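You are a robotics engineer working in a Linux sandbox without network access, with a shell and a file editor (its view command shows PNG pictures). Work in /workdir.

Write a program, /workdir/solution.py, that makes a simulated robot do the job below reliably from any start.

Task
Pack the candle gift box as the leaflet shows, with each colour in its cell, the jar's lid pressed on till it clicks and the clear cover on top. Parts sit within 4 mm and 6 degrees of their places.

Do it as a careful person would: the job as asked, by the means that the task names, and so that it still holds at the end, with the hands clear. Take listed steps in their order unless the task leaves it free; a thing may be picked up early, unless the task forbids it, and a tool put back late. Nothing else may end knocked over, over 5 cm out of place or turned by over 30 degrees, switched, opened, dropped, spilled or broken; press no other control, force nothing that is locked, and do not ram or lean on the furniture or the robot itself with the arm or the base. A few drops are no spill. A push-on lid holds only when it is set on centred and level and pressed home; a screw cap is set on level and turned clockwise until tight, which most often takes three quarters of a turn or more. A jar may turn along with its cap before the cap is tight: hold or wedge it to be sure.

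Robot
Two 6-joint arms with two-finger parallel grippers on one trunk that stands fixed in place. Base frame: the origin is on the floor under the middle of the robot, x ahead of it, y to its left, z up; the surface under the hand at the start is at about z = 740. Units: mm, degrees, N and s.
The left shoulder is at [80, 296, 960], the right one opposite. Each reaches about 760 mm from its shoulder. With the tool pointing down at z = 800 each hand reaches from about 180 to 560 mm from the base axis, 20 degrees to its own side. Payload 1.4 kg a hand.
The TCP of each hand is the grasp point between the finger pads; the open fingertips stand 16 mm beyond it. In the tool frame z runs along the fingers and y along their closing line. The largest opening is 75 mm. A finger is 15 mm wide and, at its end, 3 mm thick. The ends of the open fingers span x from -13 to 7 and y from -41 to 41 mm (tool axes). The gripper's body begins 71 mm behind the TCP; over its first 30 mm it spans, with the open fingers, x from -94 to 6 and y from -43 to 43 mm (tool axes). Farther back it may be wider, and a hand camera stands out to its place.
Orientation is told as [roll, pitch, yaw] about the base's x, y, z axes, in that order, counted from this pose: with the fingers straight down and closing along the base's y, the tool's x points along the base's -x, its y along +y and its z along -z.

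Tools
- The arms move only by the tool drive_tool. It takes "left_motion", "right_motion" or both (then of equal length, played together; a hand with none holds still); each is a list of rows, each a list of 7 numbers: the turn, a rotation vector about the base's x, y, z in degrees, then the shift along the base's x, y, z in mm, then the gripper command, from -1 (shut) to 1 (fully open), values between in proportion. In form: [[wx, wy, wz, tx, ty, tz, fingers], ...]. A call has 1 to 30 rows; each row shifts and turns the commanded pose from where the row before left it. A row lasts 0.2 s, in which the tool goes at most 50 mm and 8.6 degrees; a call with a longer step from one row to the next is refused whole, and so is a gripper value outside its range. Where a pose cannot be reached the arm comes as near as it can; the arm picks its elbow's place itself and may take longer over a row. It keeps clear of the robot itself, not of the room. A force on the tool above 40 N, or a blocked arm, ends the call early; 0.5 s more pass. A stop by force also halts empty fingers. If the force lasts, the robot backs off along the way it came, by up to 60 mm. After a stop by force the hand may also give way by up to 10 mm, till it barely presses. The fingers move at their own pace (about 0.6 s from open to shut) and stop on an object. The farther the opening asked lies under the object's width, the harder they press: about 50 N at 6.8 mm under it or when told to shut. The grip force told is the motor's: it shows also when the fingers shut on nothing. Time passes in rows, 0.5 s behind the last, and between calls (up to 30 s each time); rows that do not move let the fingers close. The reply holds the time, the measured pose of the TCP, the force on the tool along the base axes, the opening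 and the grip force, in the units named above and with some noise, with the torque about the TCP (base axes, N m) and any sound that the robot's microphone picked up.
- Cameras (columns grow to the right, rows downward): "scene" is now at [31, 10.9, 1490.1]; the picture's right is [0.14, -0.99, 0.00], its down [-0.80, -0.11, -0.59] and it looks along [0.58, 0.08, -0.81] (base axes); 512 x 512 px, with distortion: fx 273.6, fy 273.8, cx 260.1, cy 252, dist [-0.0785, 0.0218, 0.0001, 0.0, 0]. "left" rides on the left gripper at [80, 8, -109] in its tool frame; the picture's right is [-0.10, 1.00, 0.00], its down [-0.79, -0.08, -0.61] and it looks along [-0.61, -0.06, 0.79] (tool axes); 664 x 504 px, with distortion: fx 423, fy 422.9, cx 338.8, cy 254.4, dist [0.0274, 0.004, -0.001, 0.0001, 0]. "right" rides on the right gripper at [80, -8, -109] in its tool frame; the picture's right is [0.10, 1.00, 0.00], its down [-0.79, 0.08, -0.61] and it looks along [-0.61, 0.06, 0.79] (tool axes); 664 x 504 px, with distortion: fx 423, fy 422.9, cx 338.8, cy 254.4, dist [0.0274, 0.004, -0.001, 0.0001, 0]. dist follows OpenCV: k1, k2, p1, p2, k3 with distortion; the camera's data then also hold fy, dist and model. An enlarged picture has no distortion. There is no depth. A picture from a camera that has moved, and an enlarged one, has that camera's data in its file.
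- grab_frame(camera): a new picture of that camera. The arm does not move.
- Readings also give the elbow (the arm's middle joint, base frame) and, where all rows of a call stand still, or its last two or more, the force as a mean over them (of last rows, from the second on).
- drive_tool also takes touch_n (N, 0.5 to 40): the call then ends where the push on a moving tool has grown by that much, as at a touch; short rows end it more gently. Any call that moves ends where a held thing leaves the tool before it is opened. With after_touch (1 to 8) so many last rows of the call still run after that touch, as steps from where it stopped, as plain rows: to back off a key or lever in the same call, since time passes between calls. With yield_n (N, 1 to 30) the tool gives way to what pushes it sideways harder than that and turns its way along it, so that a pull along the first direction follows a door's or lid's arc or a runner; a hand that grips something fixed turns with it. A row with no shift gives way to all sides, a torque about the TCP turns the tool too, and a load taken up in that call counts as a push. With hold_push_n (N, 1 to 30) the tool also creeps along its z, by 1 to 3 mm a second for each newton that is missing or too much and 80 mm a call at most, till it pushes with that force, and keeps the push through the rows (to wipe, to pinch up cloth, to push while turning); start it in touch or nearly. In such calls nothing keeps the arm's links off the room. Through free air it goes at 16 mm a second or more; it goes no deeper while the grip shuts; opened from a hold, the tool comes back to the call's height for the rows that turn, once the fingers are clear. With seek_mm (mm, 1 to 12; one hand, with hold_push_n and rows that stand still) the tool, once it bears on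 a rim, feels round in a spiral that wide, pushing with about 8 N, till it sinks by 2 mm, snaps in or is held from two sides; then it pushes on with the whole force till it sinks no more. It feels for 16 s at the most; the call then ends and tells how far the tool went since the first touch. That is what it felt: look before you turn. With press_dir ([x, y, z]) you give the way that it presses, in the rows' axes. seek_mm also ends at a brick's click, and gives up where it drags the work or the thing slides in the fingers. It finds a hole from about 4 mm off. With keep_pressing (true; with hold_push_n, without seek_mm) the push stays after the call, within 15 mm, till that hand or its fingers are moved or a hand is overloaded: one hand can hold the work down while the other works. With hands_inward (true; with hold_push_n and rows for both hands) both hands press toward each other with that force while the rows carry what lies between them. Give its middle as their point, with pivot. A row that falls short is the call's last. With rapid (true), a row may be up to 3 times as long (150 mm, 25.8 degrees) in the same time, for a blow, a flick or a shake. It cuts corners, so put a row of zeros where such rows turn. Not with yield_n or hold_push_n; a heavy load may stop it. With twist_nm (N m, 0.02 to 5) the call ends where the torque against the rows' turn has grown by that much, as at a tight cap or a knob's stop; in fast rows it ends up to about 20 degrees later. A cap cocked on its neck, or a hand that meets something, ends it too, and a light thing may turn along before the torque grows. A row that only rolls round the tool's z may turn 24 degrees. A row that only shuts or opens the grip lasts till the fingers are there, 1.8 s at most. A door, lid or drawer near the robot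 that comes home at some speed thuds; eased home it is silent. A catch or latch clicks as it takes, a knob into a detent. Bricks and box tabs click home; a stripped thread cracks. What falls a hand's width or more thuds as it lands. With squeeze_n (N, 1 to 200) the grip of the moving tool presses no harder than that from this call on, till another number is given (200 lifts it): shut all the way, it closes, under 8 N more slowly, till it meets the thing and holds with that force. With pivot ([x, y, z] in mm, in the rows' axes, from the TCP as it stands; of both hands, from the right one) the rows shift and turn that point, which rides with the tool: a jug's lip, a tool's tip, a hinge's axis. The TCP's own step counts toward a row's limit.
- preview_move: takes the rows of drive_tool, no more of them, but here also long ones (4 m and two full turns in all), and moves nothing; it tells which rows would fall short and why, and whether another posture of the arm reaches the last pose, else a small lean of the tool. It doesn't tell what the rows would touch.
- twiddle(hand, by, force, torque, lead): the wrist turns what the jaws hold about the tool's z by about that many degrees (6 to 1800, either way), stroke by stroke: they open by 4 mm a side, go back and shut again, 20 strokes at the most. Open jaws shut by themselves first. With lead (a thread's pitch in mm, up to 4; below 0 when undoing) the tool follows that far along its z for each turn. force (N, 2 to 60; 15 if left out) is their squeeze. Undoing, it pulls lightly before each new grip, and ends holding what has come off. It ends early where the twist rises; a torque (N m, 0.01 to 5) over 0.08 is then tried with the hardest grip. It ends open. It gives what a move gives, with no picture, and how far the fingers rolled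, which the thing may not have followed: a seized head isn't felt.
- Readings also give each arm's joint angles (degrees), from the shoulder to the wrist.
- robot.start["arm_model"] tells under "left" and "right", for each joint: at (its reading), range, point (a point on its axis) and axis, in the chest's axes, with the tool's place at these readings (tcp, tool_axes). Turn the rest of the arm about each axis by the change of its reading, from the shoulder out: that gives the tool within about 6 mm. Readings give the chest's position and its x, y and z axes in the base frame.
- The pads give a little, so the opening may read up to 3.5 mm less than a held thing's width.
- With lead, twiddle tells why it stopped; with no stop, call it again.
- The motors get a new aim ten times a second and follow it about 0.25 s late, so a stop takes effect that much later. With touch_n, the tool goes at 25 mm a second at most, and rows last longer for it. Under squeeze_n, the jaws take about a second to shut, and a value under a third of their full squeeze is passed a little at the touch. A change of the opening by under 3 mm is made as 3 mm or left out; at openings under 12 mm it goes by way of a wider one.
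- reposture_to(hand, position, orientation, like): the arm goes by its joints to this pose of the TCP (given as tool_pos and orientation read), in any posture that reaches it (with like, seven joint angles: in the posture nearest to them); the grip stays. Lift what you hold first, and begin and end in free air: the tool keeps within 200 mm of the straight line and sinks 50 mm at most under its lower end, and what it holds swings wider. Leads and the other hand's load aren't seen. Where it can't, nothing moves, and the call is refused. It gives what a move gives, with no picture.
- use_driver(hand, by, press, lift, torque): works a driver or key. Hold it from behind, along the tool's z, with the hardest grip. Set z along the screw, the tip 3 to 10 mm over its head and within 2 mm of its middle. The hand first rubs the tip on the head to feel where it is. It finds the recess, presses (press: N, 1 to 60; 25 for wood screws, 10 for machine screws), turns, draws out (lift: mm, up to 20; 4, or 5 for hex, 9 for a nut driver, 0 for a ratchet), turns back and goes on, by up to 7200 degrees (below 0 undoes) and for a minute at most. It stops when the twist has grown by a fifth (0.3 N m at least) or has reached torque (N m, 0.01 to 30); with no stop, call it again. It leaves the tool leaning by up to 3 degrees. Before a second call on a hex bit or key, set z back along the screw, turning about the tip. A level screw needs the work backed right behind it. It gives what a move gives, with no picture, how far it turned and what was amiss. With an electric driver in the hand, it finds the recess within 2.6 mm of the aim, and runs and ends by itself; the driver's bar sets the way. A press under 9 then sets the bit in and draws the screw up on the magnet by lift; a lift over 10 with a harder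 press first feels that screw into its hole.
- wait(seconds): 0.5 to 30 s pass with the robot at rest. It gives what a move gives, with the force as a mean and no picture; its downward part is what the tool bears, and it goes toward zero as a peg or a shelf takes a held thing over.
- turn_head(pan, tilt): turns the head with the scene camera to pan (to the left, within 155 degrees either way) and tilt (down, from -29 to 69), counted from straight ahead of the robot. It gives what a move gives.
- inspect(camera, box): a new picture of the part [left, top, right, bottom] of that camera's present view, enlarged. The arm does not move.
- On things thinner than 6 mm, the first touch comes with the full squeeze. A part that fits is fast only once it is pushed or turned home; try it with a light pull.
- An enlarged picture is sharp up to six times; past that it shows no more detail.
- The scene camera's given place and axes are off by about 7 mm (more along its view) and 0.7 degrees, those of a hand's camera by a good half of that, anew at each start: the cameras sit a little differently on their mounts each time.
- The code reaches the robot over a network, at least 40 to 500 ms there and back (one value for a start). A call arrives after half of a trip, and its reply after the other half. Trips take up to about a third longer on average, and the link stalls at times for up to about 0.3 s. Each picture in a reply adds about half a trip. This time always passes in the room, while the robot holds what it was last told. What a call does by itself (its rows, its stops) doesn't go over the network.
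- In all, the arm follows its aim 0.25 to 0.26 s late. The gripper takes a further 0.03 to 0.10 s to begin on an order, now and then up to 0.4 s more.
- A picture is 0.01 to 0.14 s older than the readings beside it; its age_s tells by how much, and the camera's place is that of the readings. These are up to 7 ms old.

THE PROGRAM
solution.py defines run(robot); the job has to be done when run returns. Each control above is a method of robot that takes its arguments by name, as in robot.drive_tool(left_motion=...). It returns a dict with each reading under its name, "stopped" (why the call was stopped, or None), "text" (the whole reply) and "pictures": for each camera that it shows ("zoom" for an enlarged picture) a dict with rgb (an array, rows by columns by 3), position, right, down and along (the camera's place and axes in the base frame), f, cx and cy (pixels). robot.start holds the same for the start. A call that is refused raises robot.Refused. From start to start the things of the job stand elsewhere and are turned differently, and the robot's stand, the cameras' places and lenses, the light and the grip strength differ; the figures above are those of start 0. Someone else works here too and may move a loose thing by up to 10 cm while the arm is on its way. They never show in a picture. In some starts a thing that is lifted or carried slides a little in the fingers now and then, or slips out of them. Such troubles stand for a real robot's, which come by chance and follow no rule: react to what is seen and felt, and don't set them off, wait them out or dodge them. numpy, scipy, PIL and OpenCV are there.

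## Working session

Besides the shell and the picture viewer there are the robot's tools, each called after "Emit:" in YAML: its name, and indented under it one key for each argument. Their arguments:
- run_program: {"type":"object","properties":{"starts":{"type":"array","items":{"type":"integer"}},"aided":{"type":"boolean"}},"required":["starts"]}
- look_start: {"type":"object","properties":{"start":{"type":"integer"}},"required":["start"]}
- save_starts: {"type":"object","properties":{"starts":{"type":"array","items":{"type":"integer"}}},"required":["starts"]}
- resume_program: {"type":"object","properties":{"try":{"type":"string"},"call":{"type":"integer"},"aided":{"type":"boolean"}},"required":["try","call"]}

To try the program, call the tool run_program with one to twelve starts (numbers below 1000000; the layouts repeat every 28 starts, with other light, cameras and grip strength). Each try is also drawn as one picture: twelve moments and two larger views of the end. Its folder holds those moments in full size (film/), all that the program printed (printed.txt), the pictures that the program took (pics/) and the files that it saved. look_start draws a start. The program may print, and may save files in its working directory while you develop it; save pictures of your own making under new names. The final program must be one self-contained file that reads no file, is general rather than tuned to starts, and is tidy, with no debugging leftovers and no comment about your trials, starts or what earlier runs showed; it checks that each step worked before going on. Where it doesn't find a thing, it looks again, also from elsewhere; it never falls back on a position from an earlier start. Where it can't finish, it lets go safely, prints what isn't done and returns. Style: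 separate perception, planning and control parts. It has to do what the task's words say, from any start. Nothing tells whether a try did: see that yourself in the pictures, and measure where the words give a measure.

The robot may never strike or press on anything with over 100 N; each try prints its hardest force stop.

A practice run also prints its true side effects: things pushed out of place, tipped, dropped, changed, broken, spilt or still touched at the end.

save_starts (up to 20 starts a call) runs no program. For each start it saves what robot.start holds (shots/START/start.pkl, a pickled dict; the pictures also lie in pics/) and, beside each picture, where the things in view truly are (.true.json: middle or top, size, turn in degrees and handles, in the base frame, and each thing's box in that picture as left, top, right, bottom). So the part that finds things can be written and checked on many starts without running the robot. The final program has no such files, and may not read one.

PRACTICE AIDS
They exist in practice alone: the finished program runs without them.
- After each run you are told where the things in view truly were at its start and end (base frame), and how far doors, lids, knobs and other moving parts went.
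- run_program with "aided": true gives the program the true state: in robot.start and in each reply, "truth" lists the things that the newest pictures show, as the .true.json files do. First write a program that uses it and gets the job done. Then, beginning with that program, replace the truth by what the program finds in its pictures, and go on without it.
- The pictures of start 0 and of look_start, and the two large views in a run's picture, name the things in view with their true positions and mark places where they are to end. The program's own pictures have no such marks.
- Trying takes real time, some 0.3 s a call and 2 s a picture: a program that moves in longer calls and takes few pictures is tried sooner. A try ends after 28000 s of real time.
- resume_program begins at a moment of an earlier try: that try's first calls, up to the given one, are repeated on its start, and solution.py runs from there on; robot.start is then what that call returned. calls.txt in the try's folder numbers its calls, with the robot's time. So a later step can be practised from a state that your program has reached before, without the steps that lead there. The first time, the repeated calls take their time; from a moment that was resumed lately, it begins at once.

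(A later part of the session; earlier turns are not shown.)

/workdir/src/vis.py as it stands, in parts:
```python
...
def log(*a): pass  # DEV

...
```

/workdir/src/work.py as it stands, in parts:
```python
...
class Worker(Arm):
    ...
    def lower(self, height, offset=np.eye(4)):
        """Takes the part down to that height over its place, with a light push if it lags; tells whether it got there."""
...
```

View /tmp/m.png

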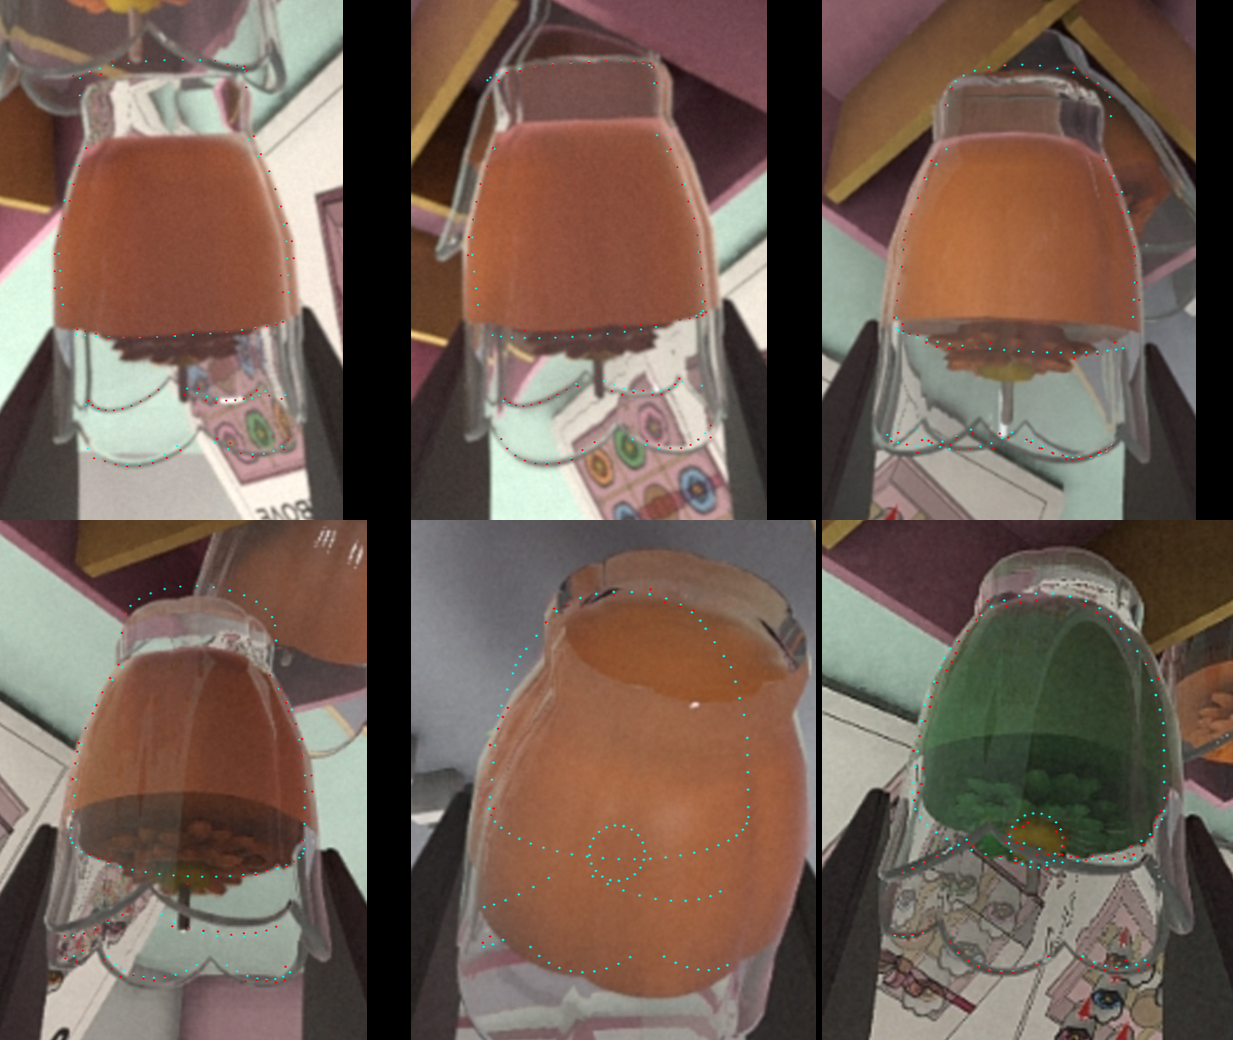

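```bash
cd /workdir
du -sh runs; df -h /workdir | tail -1
```

```text
2.7G	runs
/dev/vda        252G  4.2G   78G   6% /
```

Emit:
run_program:
  starts: [0,1,2,4,6,7,8,9,11,12,16,19]
  aided: true

```text
start 0: the program ran to its end; ended at 900 s after 496 calls; force stops 0; side effects: none; picture: runs/021_start0/film.png
truly, at the start (base frame, mm): short card divider middle [483.0, 245.0, 766.0], turned 0.0 degrees; short card divider middle [483.0, 212.0, 766.0], turned 0.0 degrees; long card divider middle [483.0, 179.0, 766.0], turned 0.0 degrees; long card divider middle [483.0, 146.0, 766.0], turned 0.0 degrees; pink tulip gift candle middle [534.0, -355.0, 776.0], turned 131.0 degrees; pink tulip gift candle middle [327.0, -172.0, 776.0], turned 146.0 degrees; green tulip gift candle middle [342.0, 179.0, 776.0], turned -109.0 degrees; green tulip gift candle middle [369.0, -352.0, 776.0], turned 131.0 degrees; orange tulip gift candle middle [508.0, -228.0, 776.0], turned -141.0 degrees; orange tulip gift candle middle [342.0, -32.0, 776.0], turned 176.0 degrees; blue tulip gift candle middle [311.0, -279.0, 776.0], turned 117.0 degrees; blue tulip gift candle middle [518.0, -135.0, 776.0], turned -90.0 degrees; white jar candle middle [403.0, -194.0, 773.0], turned -4.0 degrees; clear box cover middle [412.0, 436.0, 794.0], turned 82.0 degrees; wooden jar lid middle [438.0, -360.0, 757.0], turned 90.0 degrees; gift box board middle [448.0, 40.0, 751.0], turned -90.0 degrees
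truly, at the end (base frame, mm): short card divider middle [512.0, 15.0, 771.0], turned -90.0 degrees; short card divider middle [450.0, 15.0, 771.0], turned -90.0 degrees; long card divider middle [481.0, -14.0, 771.0], turned 0.0 degrees; long card divider middle [480.0, 44.0, 771.0], turned 0.0 degrees; pink tulip gift candle middle [545.0, -44.0, 781.0], turned -151.0 degrees; pink tulip gift candle middle [421.0, 74.0, 781.0], turned 150.0 degrees; green tulip gift candle middle [420.0, 16.0, 781.0], turned -150.0 degrees; green tulip gift candle middle [544.0, 16.0, 781.0], turned -150.0 degrees; orange tulip gift candle middle [421.0, -42.0, 781.0], turned -91.0 degrees; orange tulip gift candle middle [544.0, 72.0, 781.0], turned 149.0 degrees; blue tulip gift candle middle [483.0, -41.0, 781.0], turned -151.0 degrees; blue tulip gift candle middle [481.0, 73.0, 781.0], turned -91.0 degrees; white jar candle middle [480.0, 16.0, 778.0], turned 26.0 degrees; clear box cover middle [482.0, 15.0, 799.0], turned -90.0 degrees; wooden jar lid middle [480.0, 16.0, 804.0], turned -119.0 degrees
The gift box is packed.

start 1: the program ran to its end; ended at 1023 s after 602 calls; force stops 0; side effects: none; picture: runs/021_start1/film.png
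truly, at the start (base frame, mm): short card divider middle [433.0, 195.0, 766.0], turned 0.0 degrees; short card divider middle [433.0, 162.0, 766.0], turned 0.0 degrees; long card divider middle [433.0, 129.0, 766.0], turned 0.0 degrees; long card divider middle [433.0, 96.0, 766.0], turned 0.0 degrees; pink tulip gift candle middle [251.0, 1.0, 776.0], turned -148.0 degrees; pink tulip gift candle middle [506.0, -496.0, 760.0], turned 28.0 degrees; green tulip gift candle middle [292.0, -128.0, 776.0], turned 105.0 degrees; green tulip gift candle middle [509.0, -432.0, 776.0], turned 4.0 degrees; orange tulip gift candle middle [464.0, -249.0, 776.0], turned -155.0 degrees; orange tulip gift candle middle [288.0, -231.0, 776.0], turned 127.0 degrees; blue tulip gift candle middle [377.0, -273.0, 776.0], turned 9.0 degrees; blue tulip gift candle middle [468.0, -185.0, 776.0], turned -90.0 degrees; white jar candle middle [383.0, -189.0, 773.0], turned 10.0 degrees; clear box cover middle [509.0, 395.0, 792.0], turned -165.0 degrees; wooden jar lid middle [304.0, -455.0, 755.0], turned 17.0 degrees; gift box board middle [398.0, -10.0, 751.0], turned -90.0 degrees
truly, at the end (base frame, mm): short card divider middle [464.0, -35.0, 771.0], turned -90.0 degrees; short card divider middle [402.0, -35.0, 771.0], turned -90.0 degrees; long card divider middle [433.0, -65.0, 771.0], turned 0.0 degrees; long card divider middle [433.0, -6.0, 771.0], turned 0.0 degrees; pink tulip gift candle middle [496.0, -93.0, 781.0], turned 150.0 degrees; pink tulip gift candle middle [373.0, 24.0, 781.0], turned 150.0 degrees; green tulip gift candle middle [371.0, -34.0, 781.0], turned 90.0 degrees; green tulip gift candle middle [495.0, -35.0, 781.0], turned 90.0 degrees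; orange tulip gift candle middle [496.0, 24.0, 781.0], turned -150.0 degrees; orange tulip gift candle middle [372.0, -92.0, 781.0], turned 150.0 degrees; blue tulip gift candle middle [432.0, -93.0, 781.0], turned 30.0 degrees; blue tulip gift candle middle [434.0, 25.0, 781.0], turned -30.0 degrees; white jar candle middle [434.0, -35.0, 778.0], turned 41.0 degrees; clear box cover middle [434.0, -35.0, 799.0], turned 90.0 degrees; wooden jar lid middle [434.0, -35.0, 804.0], turned 138.0 degrees
The gift box is packed.

start 2: the program ran to its end; ended at 1125 s after 617 calls; force stops 0; side effects: none; picture: runs/021_start2/film.png
truly, at the start (base frame, mm): short card divider middle [483.0, 245.0, 766.0], turned 0.0 degrees; short card divider middle [483.0, 212.0, 766.0], turned 0.0 degrees; long card divider middle [483.0, 179.0, 766.0], turned 0.0 degrees; long card divider middle [483.0, 146.0, 766.0], turned 0.0 degrees; pink tulip gift candle middle [431.0, -330.0, 776.0], turned -10.0 degrees; pink tulip gift candle middle [457.0, -141.0, 776.0], turned -91.0 degrees; green tulip gift candle middle [352.0, -342.0, 776.0], turned 102.0 degrees; green tulip gift candle middle [427.0, -247.0, 776.0], turned -156.0 degrees; orange tulip gift candle middle [391.0, -466.0, 759.0], turned -170.0 degrees; orange tulip gift candle middle [319.0, -253.0, 776.0], turned 56.0 degrees; blue tulip gift candle middle [330.0, 25.0, 776.0], turned -115.0 degrees; blue tulip gift candle middle [518.0, -135.0, 776.0], turned -90.0 degrees; white jar candle middle [281.0, -70.0, 769.0], turned -126.0 degrees; clear box cover middle [408.0, 401.0, 794.0], turned 67.0 degrees; wooden jar lid middle [478.0, -411.0, 754.0], turned 153.0 degrees; gift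 box board middle [448.0, 40.0, 751.0], turned -90.0 degrees
truly, at the end (base frame, mm): short card divider middle [451.0, 17.0, 771.0], turned -90.0 degrees; short card divider middle [513.0, 17.0, 771.0], turned -90.0 degrees; long card divider middle [482.0, -12.0, 771.0], turned 0.0 degrees; long card divider middle [482.0, 46.0, 771.0], turned 0.0 degrees; pink tulip gift candle middle [544.0, -43.0, 781.0], turned 28.0 degrees; pink tulip gift candle middle [419.0, 74.0, 781.0], turned -90.0 degrees; green tulip gift candle middle [543.0, 14.0, 781.0], turned 149.0 degrees; green tulip gift candle middle [422.0, 16.0, 781.0], turned -90.0 degrees; orange tulip gift candle middle [420.0, -41.0, 781.0], turned 29.0 degrees; orange tulip gift candle middle [543.0, 75.0, 781.0], turned 90.0 degrees; blue tulip gift candle middle [482.0, 76.0, 781.0], turned -88.0 degrees; blue tulip gift candle middle [481.0, -40.0, 781.0], turned -34.0 degrees; white jar candle middle [483.0, 17.0, 778.0], turned -147.0 degrees; clear box cover middle [481.0, 15.0, 799.0], turned -90.0 degrees; wooden jar lid middle [483.0, 17.0, 804.0], turned -78.0 degrees
The gift box is packed.

start 4: the program ran to its end; ended at 810 s after 466 calls; force stops 0; side effects: none; picture: runs/021_start4/film.png
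truly, at the start (base frame, mm): short card divider middle [433.0, 195.0, 766.0], turned 0.0 degrees; short card divider middle [433.0, 162.0, 766.0], turned 0.0 degrees; long card divider middle [433.0, 129.0, 766.0], turned 0.0 degrees; long card divider middle [433.0, 96.0, 766.0], turned 0.0 degrees; pink tulip gift candle middle [305.0, -333.0, 776.0], turned 77.0 degrees; pink tulip gift candle middle [532.0, -400.0, 776.0], turned 0.0 degrees; green tulip gift candle middle [288.0, -35.0, 776.0], turned -71.0 degrees; green tulip gift candle middle [253.0, -112.0, 776.0], turned 29.0 degrees; orange tulip gift candle middle [432.0, -422.0, 776.0], turned -136.0 degrees; orange tulip gift candle middle [352.0, -417.0, 776.0], turned 109.0 degrees; blue tulip gift candle middle [225.0, -331.0, 767.0], turned -102.0 degrees; blue tulip gift candle middle [434.0, -175.0, 776.0], turned 114.0 degrees; white jar candle middle [223.0, -230.0, 768.0], turned 127.0 degrees; clear box cover middle [361.0, 372.0, 794.0], turned 90.0 degrees; wooden jar lid middle [379.0, -264.0, 757.0], turned -82.0 degrees; shallow pink gift box middle [433.0, -35.0, 768.0], turned -90.0 degrees
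truly, at the end (base frame, mm): short card divider middle [462.0, -34.0, 771.0], turned -90.0 degrees; short card divider middle [400.0, -34.0, 771.0], turned -90.0 degrees; long card divider middle [431.0, -63.0, 771.0], turned 0.0 degrees; long card divider middle [431.0, -5.0, 771.0], turned 0.0 degrees; pink tulip gift candle middle [494.0, -93.0, 781.0], turned -150.0 degrees; pink tulip gift candle middle [371.0, 24.0, 781.0], turned 30.0 degrees; green tulip gift candle middle [493.0, -34.0, 781.0], turned -90.0 degrees; green tulip gift candle middle [368.0, -33.0, 781.0], turned 89.0 degrees; orange tulip gift candle middle [495.0, 24.0, 781.0], turned -90.0 degrees; orange tulip gift candle middle [370.0, -92.0, 781.0], turned 150.0 degrees; blue tulip gift candle middle [432.0, -92.0, 781.0], turned -89.0 degrees; blue tulip gift candle middle [433.0, 25.0, 781.0], turned 151.0 degrees; white jar candle middle [432.0, -35.0, 778.0], turned -129.0 degrees; clear box cover middle [431.0, -36.0, 799.0], turned -90.0 degrees; wooden jar lid middle [432.0, -35.0, 804.0], turned -51.0 degrees
The gift box is packed.

start 6: the program ran to its end; ended at 873 s after 520 calls; force stops 0; side effects: none; picture: runs/021_start6/film.png
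truly, at the start (base frame, mm): short card divider middle [533.0, 345.0, 766.0], turned 0.0 degrees; short card divider middle [533.0, 312.0, 766.0], turned 0.0 degrees; long card divider middle [533.0, 279.0, 766.0], turned 0.0 degrees; long card divider middle [533.0, 246.0, 766.0], turned 0.0 degrees; pink tulip gift candle middle [359.0, 59.0, 776.0], turned -162.0 degrees; pink tulip gift candle middle [326.0, -24.0, 767.0], turned 101.0 degrees; green tulip gift candle middle [449.0, -37.0, 776.0], turned 87.0 degrees; orange tulip gift candle middle [568.0, -187.0, 776.0], turned -90.0 degrees; orange tulip gift candle middle [355.0, -111.0, 776.0], turned -61.0 degrees; blue tulip gift candle middle [362.0, -231.0, 776.0], turned 106.0 degrees; blue tulip gift candle middle [460.0, -298.0, 776.0], turned -93.0 degrees; white jar candle middle [488.0, -111.0, 773.0], turned -90.0 degrees; clear box cover middle [543.0, 498.0, 794.0], turned -123.0 degrees; wooden jar lid middle [568.0, -266.0, 757.0], turned 107.0 degrees; shallow pink gift box middle [533.0, 115.0, 768.0], turned -90.0 degrees; gift box board middle [498.0, 140.0, 751.0], turned -90.0 degrees
truly, at the end (base frame, mm): short card divider middle [502.0, 117.0, 771.0], turned -90.0 degrees; short card divider middle [564.0, 117.0, 771.0], turned -90.0 degrees; long card divider middle [533.0, 88.0, 771.0], turned 0.0 degrees; long card divider middle [533.0, 145.0, 771.0], turned 0.0 degrees; pink tulip gift candle middle [471.0, 172.0, 781.0], turned -150.0 degrees; pink tulip gift candle middle [595.0, 58.0, 781.0], turned 89.0 degrees; green tulip gift candle middle [595.0, 114.0, 781.0], turned 90.0 degrees; green tulip gift candle middle [471.0, 115.0, 781.0], turned 29.0 degrees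; orange tulip gift candle middle [472.0, 59.0, 781.0], turned -29.0 degrees; orange tulip gift candle middle [596.0, 174.0, 781.0], turned -30.0 degrees; blue tulip gift candle middle [531.0, 176.0, 781.0], turned 89.0 degrees; blue tulip gift candle middle [535.0, 59.0, 781.0], turned -30.0 degrees; white jar candle middle [533.0, 117.0, 778.0], turned -98.0 degrees; clear box cover middle [532.0, 115.0, 799.0], turned 90.0 degrees; wooden jar lid middle [533.0, 117.0, 804.0], turned 158.0 degrees
The gift box is packed.

start 7: the program ran to its end; ended at 851 s after 456 calls; force stops 0; side effects: none; picture: runs/021_start7/film.png
truly, at the start (base frame, mm): short card divider middle [533.0, 195.0, 766.0], turned 0.0 degrees; short card divider middle [533.0, 162.0, 766.0], turned 0.0 degrees; long card divider middle [533.0, 129.0, 766.0], turned 0.0 degrees; long card divider middle [533.0, 96.0, 766.0], turned 0.0 degrees; pink tulip gift candle middle [402.0, -408.0, 776.0], turned -2.0 degrees; pink tulip gift candle middle [509.0, -266.0, 776.0], turned -6.0 degrees; green tulip gift candle middle [407.0, -249.0, 776.0], turned 135.0 degrees; green tulip gift candle middle [547.0, -448.0, 776.0], turned 177.0 degrees; orange tulip gift candle middle [559.0, -367.0, 776.0], turned 75.0 degrees; orange tulip gift candle middle [332.0, -262.0, 767.0], turned 160.0 degrees; blue tulip gift candle middle [440.0, -330.0, 776.0], turned 62.0 degrees; blue tulip gift candle middle [384.0, -46.0, 776.0], turned -52.0 degrees; white jar candle middle [369.0, -165.0, 773.0], turned -21.0 degrees; clear box cover middle [573.0, 318.0, 794.0], turned -179.0 degrees; shallow pink gift box middle [533.0, -35.0, 768.0], turned -90.0 degrees;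 gift box board middle [498.0, -10.0, 751.0], turned -90.0 degrees
truly, at the end (base frame, mm): short card divider middle [532.0, -47.0, 771.0], turned -89.0 degrees; short card divider middle [594.0, -46.0, 771.0], turned -89.0 degrees; long card divider middle [554.0, 135.0, 763.0], turned 8.0 degrees; long card divider middle [543.0, 96.0, 766.0], turned 0.0 degrees; pink tulip gift candle middle [403.0, -408.0, 776.0], turned -2.0 degrees; pink tulip gift candle middle [510.0, -266.0, 776.0], turned -6.0 degrees; green tulip gift candle middle [408.0, -249.0, 776.0], turned 135.0 degrees; green tulip gift candle middle [548.0, -448.0, 776.0], turned 177.0 degrees; orange tulip gift candle middle [560.0, -367.0, 776.0], turned 75.0 degrees; orange tulip gift candle middle [332.0, -262.0, 767.0], turned 160.0 degrees; blue tulip gift candle middle [441.0, -330.0, 776.0], turned 62.0 degrees; blue tulip gift candle middle [385.0, -46.0, 776.0], turned -52.0 degrees; white jar candle middle [370.0, -165.0, 773.0], turned -21.0 degrees; clear box cover middle [574.0, 318.0, 794.0], turned -179.0 degrees; wooden jar lid middle [633.0, -390.0, 757.0], turned -36.0 degrees
Stopped: the long divider cannot be made out in the hand.
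Not in place: short divider, long divider, long divider, jar, lid, orange tulip, green tulip, pink tulip, blue tulip, blue tulip, pink tulip, green tulip, orange tulip, cover

start 8: the program ran to its end; ended at 787 s after 472 calls; force stops 0; side effects: none; picture: runs/021_start8/film.png
truly, at the start (base frame, mm): short card divider middle [533.0, 295.0, 766.0], turned 0.0 degrees; short card divider middle [533.0, 262.0, 766.0], turned 0.0 degrees; long card divider middle [533.0, 229.0, 766.0], turned 0.0 degrees; long card divider middle [533.0, 196.0, 766.0], turned 0.0 degrees; pink tulip gift candle middle [565.0, -105.0, 776.0], turned -2.0 degrees; pink tulip gift candle middle [576.0, -336.0, 776.0], turned -61.0 degrees; green tulip gift candle middle [325.0, 16.0, 767.0], turned -171.0 degrees; green tulip gift candle middle [402.0, -345.0, 776.0], turned -62.0 degrees; orange tulip gift candle middle [580.0, -266.0, 776.0], turned 167.0 degrees; orange tulip gift candle middle [418.0, -240.0, 776.0], turned -149.0 degrees; blue tulip gift candle middle [494.0, -237.0, 776.0], turned 97.0 degrees; blue tulip gift candle middle [352.0, 88.0, 776.0], turned 150.0 degrees; white jar candle middle [488.0, -161.0, 773.0], turned -90.0 degrees; clear box cover middle [482.0, 501.0, 794.0], turned -115.0 degrees; wooden jar lid middle [493.0, -80.0, 757.0], turned 44.0 degrees
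truly, at the end (base frame, mm): short card divider middle [563.0, 66.0, 771.0], turned -90.0 degrees; short card divider middle [501.0, 66.0, 771.0], turned -90.0 degrees; long card divider middle [532.0, 36.0, 771.0], turned 0.0 degrees; long card divider middle [532.0, 95.0, 771.0], turned 0.0 degrees; pink tulip gift candle middle [595.0, 4.0, 781.0], turned 29.0 degrees; pink tulip gift candle middle [471.0, 122.0, 781.0], turned -30.0 degrees; green tulip gift candle middle [595.0, 65.0, 781.0], turned -149.0 degrees; green tulip gift candle middle [472.0, 65.0, 781.0], turned -30.0 degrees; orange tulip gift candle middle [471.0, 8.0, 781.0], turned -150.0 degrees; orange tulip gift candle middle [594.0, 123.0, 781.0], turned -150.0 degrees; blue tulip gift candle middle [533.0, 5.0, 781.0], turned 150.0 degrees; blue tulip gift candle middle [532.0, 123.0, 781.0], turned 150.0 degrees; white jar candle middle [533.0, 62.0, 778.0], turned -51.0 degrees; clear box cover middle [531.0, 64.0, 799.0], turned 90.0 degrees; wooden jar lid middle [533.0, 62.0, 804.0], turned 54.0 degrees
The gift box is packed.

start 9: the program ran to its end; ended at 904 s after 528 calls; force stops 0; side effects: none; picture: runs/021_start9/film.png
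truly, at the start (base frame, mm): short card divider middle [483.0, 295.0, 766.0], turned 0.0 degrees; short card divider middle [483.0, 262.0, 766.0], turned 0.0 degrees; long card divider middle [483.0, 229.0, 766.0], turned 0.0 degrees; long card divider middle [483.0, 196.0, 766.0], turned 0.0 degrees; pink tulip gift candle middle [505.0, -151.0, 776.0], turned -101.0 degrees; pink tulip gift candle middle [304.0, 16.0, 776.0], turned -26.0 degrees; green tulip gift candle middle [438.0, -85.0, 776.0], turned -90.0 degrees; green tulip gift candle middle [420.0, -276.0, 776.0], turned 96.0 degrees; orange tulip gift candle middle [509.0, -403.0, 759.0], turned -20.0 degrees; orange tulip gift candle middle [319.0, -187.0, 776.0], turned -61.0 degrees; blue tulip gift candle middle [332.0, -346.0, 776.0], turned 123.0 degrees; blue tulip gift candle middle [518.0, -85.0, 776.0], turned -90.0 degrees; white jar candle middle [492.0, -221.0, 773.0], turned -102.0 degrees; clear box cover middle [507.0, 513.0, 792.0], turned -92.0 degrees; wooden jar lid middle [287.0, -62.0, 753.0], turned -94.0 degrees
truly, at the end (base frame, mm): short card divider middle [448.0, 66.0, 771.0], turned -90.0 degrees; short card divider middle [510.0, 65.0, 771.0], turned -90.0 degrees; long card divider middle [480.0, 37.0, 771.0], turned 0.0 degrees; long card divider middle [480.0, 95.0, 771.0], turned 0.0 degrees; pink tulip gift candle middle [542.0, 8.0, 781.0], turned -90.0 degrees; pink tulip gift candle middle [418.0, 124.0, 781.0], turned -30.0 degrees; green tulip gift candle middle [540.0, 67.0, 781.0], turned -91.0 degrees; green tulip gift candle middle [419.0, 66.0, 781.0], turned 150.0 degrees; orange tulip gift candle middle [417.0, 10.0, 781.0], turned 30.0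 degrees; orange tulip gift candle middle [541.0, 125.0, 781.0], turned -32.0 degrees; blue tulip gift candle middle [481.0, 9.0, 781.0], turned -150.0 degrees; blue tulip gift candle middle [481.0, 123.0, 781.0], turned -90.0 degrees; white jar candle middle [480.0, 65.0, 778.0], turned -63.0 degrees; clear box cover middle [481.0, 65.0, 799.0], turned 90.0 degrees; wooden jar lid middle [480.0, 65.0, 804.0], turned -111.0 degrees
The gift box is packed.

start 11: the program ran to its end; ended at 1704 s after 888 calls; force stops 0; side effects: none; picture: runs/021_start11/film.png
truly, at the start (base frame, mm): short card divider middle [533.0, 295.0, 766.0], turned 0.0 degrees; short card divider middle [533.0, 262.0, 766.0], turned 0.0 degrees; long card divider middle [533.0, 229.0, 766.0], turned 0.0 degrees; pink tulip gift candle middle [391.0, -124.0, 776.0], turned -121.0 degrees; pink tulip gift candle middle [568.0, -161.0, 776.0], turned -90.0 degrees; green tulip gift candle middle [440.0, -321.0, 776.0], turned -42.0 degrees; green tulip gift candle middle [448.0, -238.0, 776.0], turned -164.0 degrees; orange tulip gift candle middle [568.0, -237.0, 776.0], turned -90.0 degrees; orange tulip gift candle middle [544.0, -305.0, 776.0], turned -87.0 degrees; blue tulip gift candle middle [363.0, -241.0, 776.0], turned 43.0 degrees; blue tulip gift candle middle [554.0, -94.0, 776.0], turned 168.0 degrees; white jar candle middle [473.0, -141.0, 773.0], turned 149.0 degrees; clear box cover middle [542.0, 453.0, 794.0], turned 60.0 degrees; wooden jar lid middle [657.0, -273.0, 754.0], turned 47.0 degrees; gift box board middle [498.0, 90.0, 751.0], turned -90.0 degrees; shallow pink gift box middle [533.0, 65.0, 768.0], turned -90.0 degrees
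truly, at the end (base frame, mm): short card divider middle [501.0, 64.0, 771.0], turned -90.0 degrees; short card divider middle [563.0, 64.0, 771.0], turned -90.0 degrees; long card divider middle [531.0, 35.0, 771.0], turned 0.0 degrees; long card divider middle [532.0, 93.0, 771.0], turned 0.0 degrees; pink tulip gift candle middle [593.0, 7.0, 781.0], turned -90.0 degrees; pink tulip gift candle middle [470.0, 122.0, 781.0], turned -29.0 degrees; green tulip gift candle middle [595.0, 65.0, 781.0], turned -30.0 degrees; green tulip gift candle middle [471.0, 65.0, 781.0], turned 151.0 degrees; orange tulip gift candle middle [593.0, 122.0, 781.0], turned -29.0 degrees; orange tulip gift candle middle [471.0, 5.0, 781.0], turned -26.0 degrees; blue tulip gift candle middle [532.0, 122.0, 781.0], turned 30.0 degrees; blue tulip gift candle middle [532.0, 6.0, 781.0], turned 151.0 degrees; white jar candle middle [532.0, 63.0, 778.0], turned 178.0 degrees; clear box cover middle [530.0, 63.0, 799.0], turned -90.0 degrees; wooden jar lid middle [532.0, 63.0, 804.0], turned 107.0 degrees
The gift box is packed.

start 12: the program ran to its end; ended at 1179 s after 647 calls; force stops 0; side effects: none; picture: runs/021_start12/film.png
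truly, at the start (base frame, mm): short card divider middle [533.0, 195.0, 766.0], turned 0.0 degrees; short card divider middle [533.0, 162.0, 766.0], turned 0.0 degrees; long card divider middle [533.0, 129.0, 766.0], turned 0.0 degrees; long card divider middle [533.0, 96.0, 766.0], turned 0.0 degrees; pink tulip gift candle middle [368.0, -185.0, 776.0], turned 4.0 degrees; pink tulip gift candle middle [499.0, -182.0, 776.0], turned 16.0 degrees; green tulip gift candle middle [394.0, -422.0, 776.0], turned 73.0 degrees; green tulip gift candle middle [454.0, -333.0, 776.0], turned 92.0 degrees; orange tulip gift candle middle [378.0, -339.0, 776.0], turned 93.0 degrees; orange tulip gift candle middle [354.0, -264.0, 776.0], turned 41.0 degrees; blue tulip gift candle middle [704.0, -367.0, 759.0], turned -91.0 degrees; blue tulip gift candle middle [379.0, -100.0, 776.0], turned -79.0 degrees; white jar candle middle [508.0, -261.0, 773.0], turned 41.0 degrees; clear box cover middle [440.0, 353.0, 794.0], turned -29.0 degrees; shallow pink gift box middle [533.0, -35.0, 768.0], turned -90.0 degrees; gift box board middle [498.0, -10.0, 751.0], turned -90.0 degrees
truly, at the end (base frame, mm): short card divider middle [511.0, -46.0, 771.0], turned -86.0 degrees; short card divider middle [573.0, -41.0, 771.0], turned -86.0 degrees; long card divider middle [544.0, -73.0, 771.0], turned 4.0 degrees; long card divider middle [539.0, -14.0, 771.0], turned 4.0 degrees; pink tulip gift candle middle [477.0, 11.0, 781.0], turned 34.0 degrees; pink tulip gift candle middle [608.0, -97.0, 781.0], turned 34.0 degrees; green tulip gift candle middle [605.0, -39.0, 781.0], turned 155.0 degrees; green tulip gift candle middle [481.0, -47.0, 781.0], turned 155.0 degrees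; orange tulip gift candle middle [601.0, 18.0, 781.0], turned 155.0 degrees; orange tulip gift candle middle [484.0, -105.0, 781.0], turned 94.0 degrees; blue tulip gift candle middle [547.0, -99.0, 781.0], turned -24.0 degrees; blue tulip gift candle middle [537.0, 17.0, 781.0], turned -86.0 degrees; white jar candle middle [543.0, -42.0, 778.0], turned 86.0 degrees; clear box cover middle [440.0, 353.0, 794.0], turned -29.0 degrees; wooden jar lid middle [543.0, -42.0, 804.0], turned -47.0 degrees
Stopped: the cover is not where it was.
Not in place: cover

start 16: the program ran to its end; ended at 926 s after 479 calls; force stops 0; side effects: none; picture: runs/021_start16/film.png
truly, at the start (base frame, mm): short card divider middle [433.0, 145.0, 766.0], turned 0.0 degrees; short card divider middle [433.0, 112.0, 766.0], turned 0.0 degrees; long card divider middle [433.0, 79.0, 766.0], turned 0.0 degrees; long card divider middle [433.0, 46.0, 766.0], turned 0.0 degrees; pink tulip gift candle middle [412.0, -231.0, 776.0], turned -71.0 degrees; pink tulip gift candle middle [499.0, -456.0, 776.0], turned -83.0 degrees; green tulip gift candle middle [326.0, -489.0, 776.0], turned 90.0 degrees; green tulip gift candle middle [335.0, -234.0, 776.0], turned 154.0 degrees; orange tulip gift candle middle [468.0, -387.0, 776.0], turned -90.0 degrees; orange tulip gift candle middle [400.0, -455.0, 776.0], turned -107.0 degrees; blue tulip gift candle middle [265.0, -367.0, 776.0], turned 175.0 degrees; blue tulip gift candle middle [281.0, -62.0, 776.0], turned 135.0 degrees; white jar candle middle [226.0, -291.0, 768.0], turned 74.0 degrees; clear box cover middle [485.0, 319.0, 793.0], turned -146.0 degrees; wooden jar lid middle [264.0, -159.0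, 757.0], turned -87.0 degrees; gift box board middle [398.0, -60.0, 751.0], turned -90.0 degrees
truly, at the end (base frame, mm): short card divider middle [464.0, -85.0, 771.0], turned -90.0 degrees; short card divider middle [402.0, -85.0, 771.0], turned -90.0 degrees; long card divider middle [433.0, -57.0, 771.0], turned 0.0 degrees; long card divider middle [432.0, -115.0, 771.0], turned 0.0 degrees; pink tulip gift candle middle [494.0, -143.0, 781.0], turned -30.0 degrees; pink tulip gift candle middle [372.0, -27.0, 781.0], turned -30.0 degrees; green tulip gift candle middle [369.0, -85.0, 781.0], turned 150.0 degrees; green tulip gift candle middle [493.0, -85.0, 781.0], turned 151.0 degrees; orange tulip gift candle middle [371.0, -143.0, 781.0], turned -31.0 degrees; orange tulip gift candle middle [495.0, -27.0, 781.0], turned -30.0 degrees; blue tulip gift candle middle [433.0, -29.0, 781.0], turned -31.0 degrees; blue tulip gift candle middle [431.0, -143.0, 781.0], turned 149.0 degrees; white jar candle middle [432.0, -86.0, 778.0], turned -165.0 degrees; clear box cover middle [434.0, -87.0, 799.0], turned 90.0 degrees; wooden jar lid middle [432.0, -86.0, 804.0], turned -147.0 degrees
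The gift box is packed.

start 19: the program ran to its end; ended at 1215 s after 773 calls; force stops 0; side effects: none; picture: runs/021_start19/film.png
truly, at the start (base frame, mm): short card divider middle [583.0, 295.0, 766.0], turned 0.0 degrees; short card divider middle [583.0, 262.0, 766.0], turned 0.0 degrees; long card divider middle [583.0, 229.0, 766.0], turned 0.0 degrees; long card divider middle [583.0, 196.0, 766.0], turned 0.0 degrees; pink tulip gift candle middle [407.0, -59.0, 776.0], turned -55.0 degrees; pink tulip gift candle middle [487.0, -93.0, 776.0], turned 2.0 degrees; green tulip gift candle middle [516.0, -236.0, 776.0], turned -4.0 degrees; green tulip gift candle middle [460.0, -334.0, 776.0], turned 15.0 degrees; orange tulip gift candle middle [531.0, -299.0, 776.0], turned 162.0 degrees; orange tulip gift candle middle [436.0, 105.0, 776.0], turned 142.0 degrees; blue tulip gift candle middle [541.0, -158.0, 776.0], turned 66.0 degrees; blue tulip gift candle middle [412.0, -135.0, 776.0], turned 37.0 degrees; white jar candle middle [373.0, -243.0, 768.0], turned 134.0 degrees; clear box cover middle [680.0, 452.0, 792.0], turned 5.0 degrees; wooden jar lid middle [642.0, -327.0, 757.0], turned 16.0 degrees
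truly, at the end (base frame, mm): short card divider middle [514.0, 67.0, 771.0], turned -90.0 degrees; short card divider middle [576.0, 68.0, 771.0], turned -90.0 degrees; long card divider middle [545.0, 38.0, 771.0], turned 1.0 degrees; long card divider middle [544.0, 96.0, 771.0], turned 1.0 degrees; pink tulip gift candle middle [483.0, 125.0, 781.0], turned -29.0 degrees; pink tulip gift candle middle [608.0, 8.0, 781.0], turned 31.0 degrees; green tulip gift candle middle [607.0, 67.0, 781.0], turned 30.0 degrees; green tulip gift candle middle [485.0, 66.0, 781.0], turned 91.0 degrees; orange tulip gift candle middle [486.0, 9.0, 781.0], turned -147.0 degrees; orange tulip gift candle middle [608.0, 127.0, 781.0], turned 150.0 degrees; blue tulip gift candle middle [642.0, -138.0, 769.0], turned 98.0 degrees; blue tulip gift candle middle [545.0, 125.0, 781.0], turned 30.0 degrees; white jar candle middle [545.0, 67.0, 778.0], turned 149.0 degrees; clear box cover middle [680.0, 452.0, 792.0], turned 5.0 degrees; wooden jar lid middle [545.0, 67.0, 804.0], turned 27.0 degrees
Stopped: the part for the next place cannot be found or reached.
Not in place: blue tulip, cover
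```

```bash
cd /workdir
cat > /tmp/tr.sh <<'E'
for d in /workdir/runs/$1_start*; do echo "== $(basename $d) legs $(grep -c ^LEG $d/log.txt)"; grep -n -E "^(TROUBLE|STOP|REFUSED)|TEXT" $d/log.txt | grep -v "heard: snap" | cut -c1-${2:-110} | awk -F: '{k=$0; sub(/^[0-9]+:/,"",k); if(k==p){n++; next} if(n)print "     x"n+1; n=0; p=k; print} END{if(n)print "     x"n+1}' | head -${3:-12}; done
E
bash /tmp/tr.sh 021
```

```text
== 021_start0 legs 16
== 021_start1 legs 24
318:TROUBLE the orange tulip is not where it was
367:STOP stopped in row 7 (right hand): the held thing left the tool; the commanded pose is now the measured o
368:TROUBLE the right hand was stopped: stopped in row 7 (right hand): the held thing left the tool; the comma
370:TROUBLE the green tulip slipped out
593:STOP stopped in row 8 (right hand): the held thing left the tool; the commanded pose is now the measured o
594:TROUBLE the right hand was stopped: stopped in row 8 (right hand): the held thing left the tool; the comma
595:TROUBLE the orange tulip slipped out
637:STOP stopped in row 10 (left hand): the held thing left the tool; the commanded pose is now the measured o
638:TROUBLE the left hand was stopped: stopped in row 10 (left hand): the held thing left the tool; the comman
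639:TROUBLE the cover slipped out
== 021_start11 legs 29
386:TROUBLE the green tulip is not where it was
485:STOP stopped in row 8 (right hand): the held thing left the tool; the commanded pose is now the measured o
486:TROUBLE the right hand was stopped: stopped in row 8 (right hand): the held thing left the tool; the comma
487:TROUBLE the blue tulip slipped out
557:TROUBLE the green tulip is not where it was
== 021_start12 legs 28
234:TROUBLE the long divider does not go into its place
624:STOP stopped in row 8 (right hand): the held thing left the tool; the commanded pose is now the measured o
625:TROUBLE the right hand was stopped: stopped in row 8 (right hand): the held thing left the tool; the comma
626:TROUBLE the pink tulip slipped out
666:STOP stopped in row 7 (right hand): the held thing left the tool; the commanded pose is now the measured o
667:TROUBLE the right hand was stopped: stopped in row 7 (right hand): the held thing left the tool; the comma
668:TROUBLE the green tulip slipped out
734:TROUBLE the cover is not where it was
     x11
== 021_start16 legs 18
425:TROUBLE the blue tulip is not where it was
     x2
== 021_start19 legs 17
494:TROUBLE the blue tulip is not where it was
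508:STOP stopped in row 7 (left hand): the held thing left the tool; the commanded pose is now the measured on
509:TROUBLE the left hand was stopped: stopped in row 7 (left hand): the held thing left the tool; the command
510:TROUBLE the pink tulip slipped out
648:TROUBLE the part for the next place cannot be found or reached
     x11
== 021_start2 legs 28
335:TROUBLE the orange tulip is not where it was
     x7
661:STOP stopped in row 8 (right hand): the held thing left the tool; the commanded pose is now the measured o
662:TROUBLE the right hand was stopped: stopped in row 8 (right hand): the held thing left the tool; the comma
663:TROUBLE the orange tulip slipped out
== 021_start4 legs 16
222:STOP None ["left hand out of reach, approached as far as the arm can: row 4 (row 4: the arm would meet the
224:STOP None ["left hand out of reach, approached as far as the arm can: row 1 (row 1: the arm would meet the
     x8
== 021_start6 legs 17
== 021_start7 legs 5
205:TROUBLE the long divider cannot be made out in the hand
     x5
500:TROUBLE the long divider does not go into its place
585:TROUBLE the long divider cannot be made out in the hand
     x3
== 021_start8 legs 15
== 021_start9 legs 21
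293:TROUBLE the lid cannot be measured
```

```bash
cd /workdir; p(){ sed -n $2p runs/021_start$1/log.txt | grep -v -E "^        step|settle|TEXT" | cut -c1-175; echo; }; p 1 355,378; p 1 584,602; p 1 625,650;  p 19 486,520; grep -n -A3 -B3 "held thing" runs/021_start1/calls.txt | cut -c1-200 | head -20
```

```text
   sight v101 green tulip score 50 share 0.35 surprise 0.8 [-0.02  0.03  0.41  0.07  1.16 -0.76]
   gripped 41.8 [-0.17 -0.22  0.43  0.26 -0.68  1.3 ]
STOP stopped in row 7 (right hand): the held thing left the tool; the commanded pose is now the measured one [] [-16.27  43.    74.4   48.24  93.95  21.49]
TROUBLE the right hand was stopped: stopped in row 7 (right hand): the held thing left the tool; the commanded pose is now the measured one
   rise [ 0.11  0.31 -0.02 -0.74  0.05 12.82]
TROUBLE the green tulip slipped out
   travel right lack -12.0 33
   box v102 score 472 share 0.80 [0.   0.   0.01]
SURVEY 14 box [439.99 -28.9 ] -0.01
      green tulip [  79.23 -392.82   -0.06] tilt 0.0 yaw 10.6 share 0.64
LEG 506 green tulip right cost 12 [ 519.19 -421.74  775.94] -> [501.99 -28.9  754.  ] [ 0.27 -0.15 -0.95]
   travel right lack -3.5 34
   sight v105 green tulip score 72 share 0.50 surprise 1.7 [-0.2  -0.02  1.04 -4.84 -3.88 -0.45]

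      green tulip [-61.61   0.85   5.01] tilt 0.0 yaw -30.0 share 0.85
LEG 840 orange tulip right cost 8 [ 320.95 -271.55  775.99] -> [378.02 -86.88 754.  ] [ 0.15  0.08 -0.98]
   travel right lack -3.6 25
   sight v159 orange tulip score 81 share 0.58 surprise 0.4 [ 0.08 -0.12  0.03 -2.17 -2.08  0.09]
   sight v160 orange tulip score 66 share 0.46 surprise 0.1 [-0.    0.03  0.19 -0.03  0.14 -0.36]
   gripped 41.7 [ 0.09 -0.19  0.06  0.85 -0.42  0.51]
STOP stopped in row 8 (right hand): the held thing left the tool; the commanded pose is now the measured one [] [  4.63   5.96 128.23  39.33  83.79 -21.12]
TROUBLE the right hand was stopped: stopped in row 8 (right hand): the held thing left the tool; the commanded pose is now the measured one
TROUBLE the orange tulip slipped out
   travel right lack -12.0 25
   box v161 score 444 share 0.80 [ 0. -0. -0.]
SURVEY 14 box [440.04 -28.9 ] -0.02
      orange tulip [-120.31 -236.35   -0.01] tilt 0.1 yaw 12.1 share 0.65
LEG 863 orange tulip right cost 8 [ 319.61 -265.23  775.99] -> [378.02 -86.88 754.  ] [ 0.15  0.09 -0.98]
   travel right lack -3.7 25
   sight v164 orange tulip score 84 share 0.61 surprise 0.5 [ 0.08 -0.12 -0.12 -2.1  -2.63  0.05]

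SURVEY 14 box [440.07 -28.91] -0.02
      orange tulip [-60.4  -57.16   5.  ] tilt 0.0 yaw 30.0 share 0.75
LEG 430 cover left cost 9 [519.45 403.02 779.91] -> [440.07 -28.91 753.  ] [ 0.38  0.08 -0.92]
   travel left lack -12.0 27
   sight v171 cover score 89 share 0.71 surprise 1.0 [ 0.37  0.07  0.03 -3.56  1.43  1.76]
   sight v172 cover score 83 share 0.64 surprise 0.3 [ 0.07  0.15  0.07 -0.86 -0.42  0.26]
   gripped 19.2 [ 0.13  0.29 -0.21  0.52  0.08 -1.  ]
   rise [-0.11  0.75 -0.06 -4.74 -1.44 66.24]
   travel left lack -1.0 47
STOP stopped in row 10 (left hand): the held thing left the tool; the commanded pose is now the measured one [] [ 39.93  44.78  56.62  61.48  73.22 -49.3 ]
TROUBLE the left hand was stopped: stopped in row 10 (left hand): the held thing left the tool; the commanded pose is now the measured one
TROUBLE the cover slipped out
   travel left lack -12.0 18
   box v173 score 443 share 0.80 [0.   0.   0.01]
SURVEY 14 box [440.07 -28.9 ] -0.01
      cover [-18.39 381.66  -0.  ] tilt 0.0 yaw 4.6 share 0.84
LEG 927 cover left cost 8 [421.78 352.76 785.  ] -> [440.07 -28.9  753.  ] [ 0.42  0.03 -0.91]
   travel left lack -12.0 18
   sight v176 cover score 94 share 0.75 surprise 1.2 [ 0.73 -0.34 -0.14 -1.46  3.3  -1.47]
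   sight v177 cover score 94 share 0.73 surprise 1.7 [-0.08  0.53  0.05 -0.26 -1.23  1.23]
   gripped 19.2 [ 0.26  0.39 -0.18  0.45 -0.66  0.53]

   rise [ 0.14  0.52 -0.2  -1.8  -0.88 35.35]
   travel left lack -8.5 36
   box v118 score 381 share 0.80 [0.   0.12 0.01]
SURVEY 14 box [549.09  58.26] 0.62
      blue tulip [ 0.98 58.15  5.  ] tilt 0.0 yaw -30.0 share 0.76
LEG 587 blue tulip right cost 13 [ 545.65 -166.16  775.98] -> [549.72   0.27 754.  ] [ 0.5   0.14 -0.86]
   travel right lack -3.4 30
   sight v121 blue tulip score 5 share 0.03 surprise 0.9 [-0.   -0.    1.43  3.85  0.57  1.09]
TROUBLE the blue tulip is not where it was
   rise [-0.22  0.78 -0.04 -2.58 -0.66  8.31]
   travel right lack -12.0 29
   box v122 score 381 share 0.80 [ 0. -0. -0.]
SURVEY 14 box [549.09  58.26] 0.62
      blue tulip [ 123.63 -201.45   16.07] tilt 84.8 yaw -160.8 share 0.74
LEG 634 pink tulip left cost 9 [411.29 -67.41 776.03] -> [486.47 115.59 754.  ] [ 0.08 -0.3  -0.95]
   travel left lack -3.5 37
   sight v125 pink tulip score 65 share 0.45 surprise 2.3 [-0.15 -0.01  0.5  -0.38 -2.57  2.81]
   sight v126 pink tulip score 60 share 0.43 surprise 0.4 [ 0.    0.   -0.05 -0.95 -0.23  0.48]
   gripped 41.8 [ 0.14  0.35 -0.03 -1.02 -0.43 -0.19]
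STOP stopped in row 7 (left hand): the held thing left the tool; the commanded pose is now the measured one [] [ 45.85  49.99  60.32  54.64  83.75 -25.23]
TROUBLE the left hand was stopped: stopped in row 7 (left hand): the held thing left the tool; the commanded pose is now the measured one
TROUBLE the pink tulip slipped out
   travel left lack -12.0 37
   box v127 score 382 share 0.80 [-0.    0.   -0.01]
SURVEY 14 box [549.09  58.25] 0.62
      closed jar [0.18 0.12 5.02] tilt 0.2 yaw 9.9 share 0.52
      pink tulip [-140.46 -121.84    0.05] tilt 0.1 yaw 0.5 share 0.71
LEG 676 pink tulip left cost 9 [409.92 -65.08 776.05] -> [486.47 115.58 754.  ] [ 0.06 -0.3  -0.95]
   travel left lack -3.6 37
   sight v130 pink tulip score 71 share 0.50 surprise 1.8 [ 0.04  0.01  0.1  -1.08 -4.22  2.03]
```

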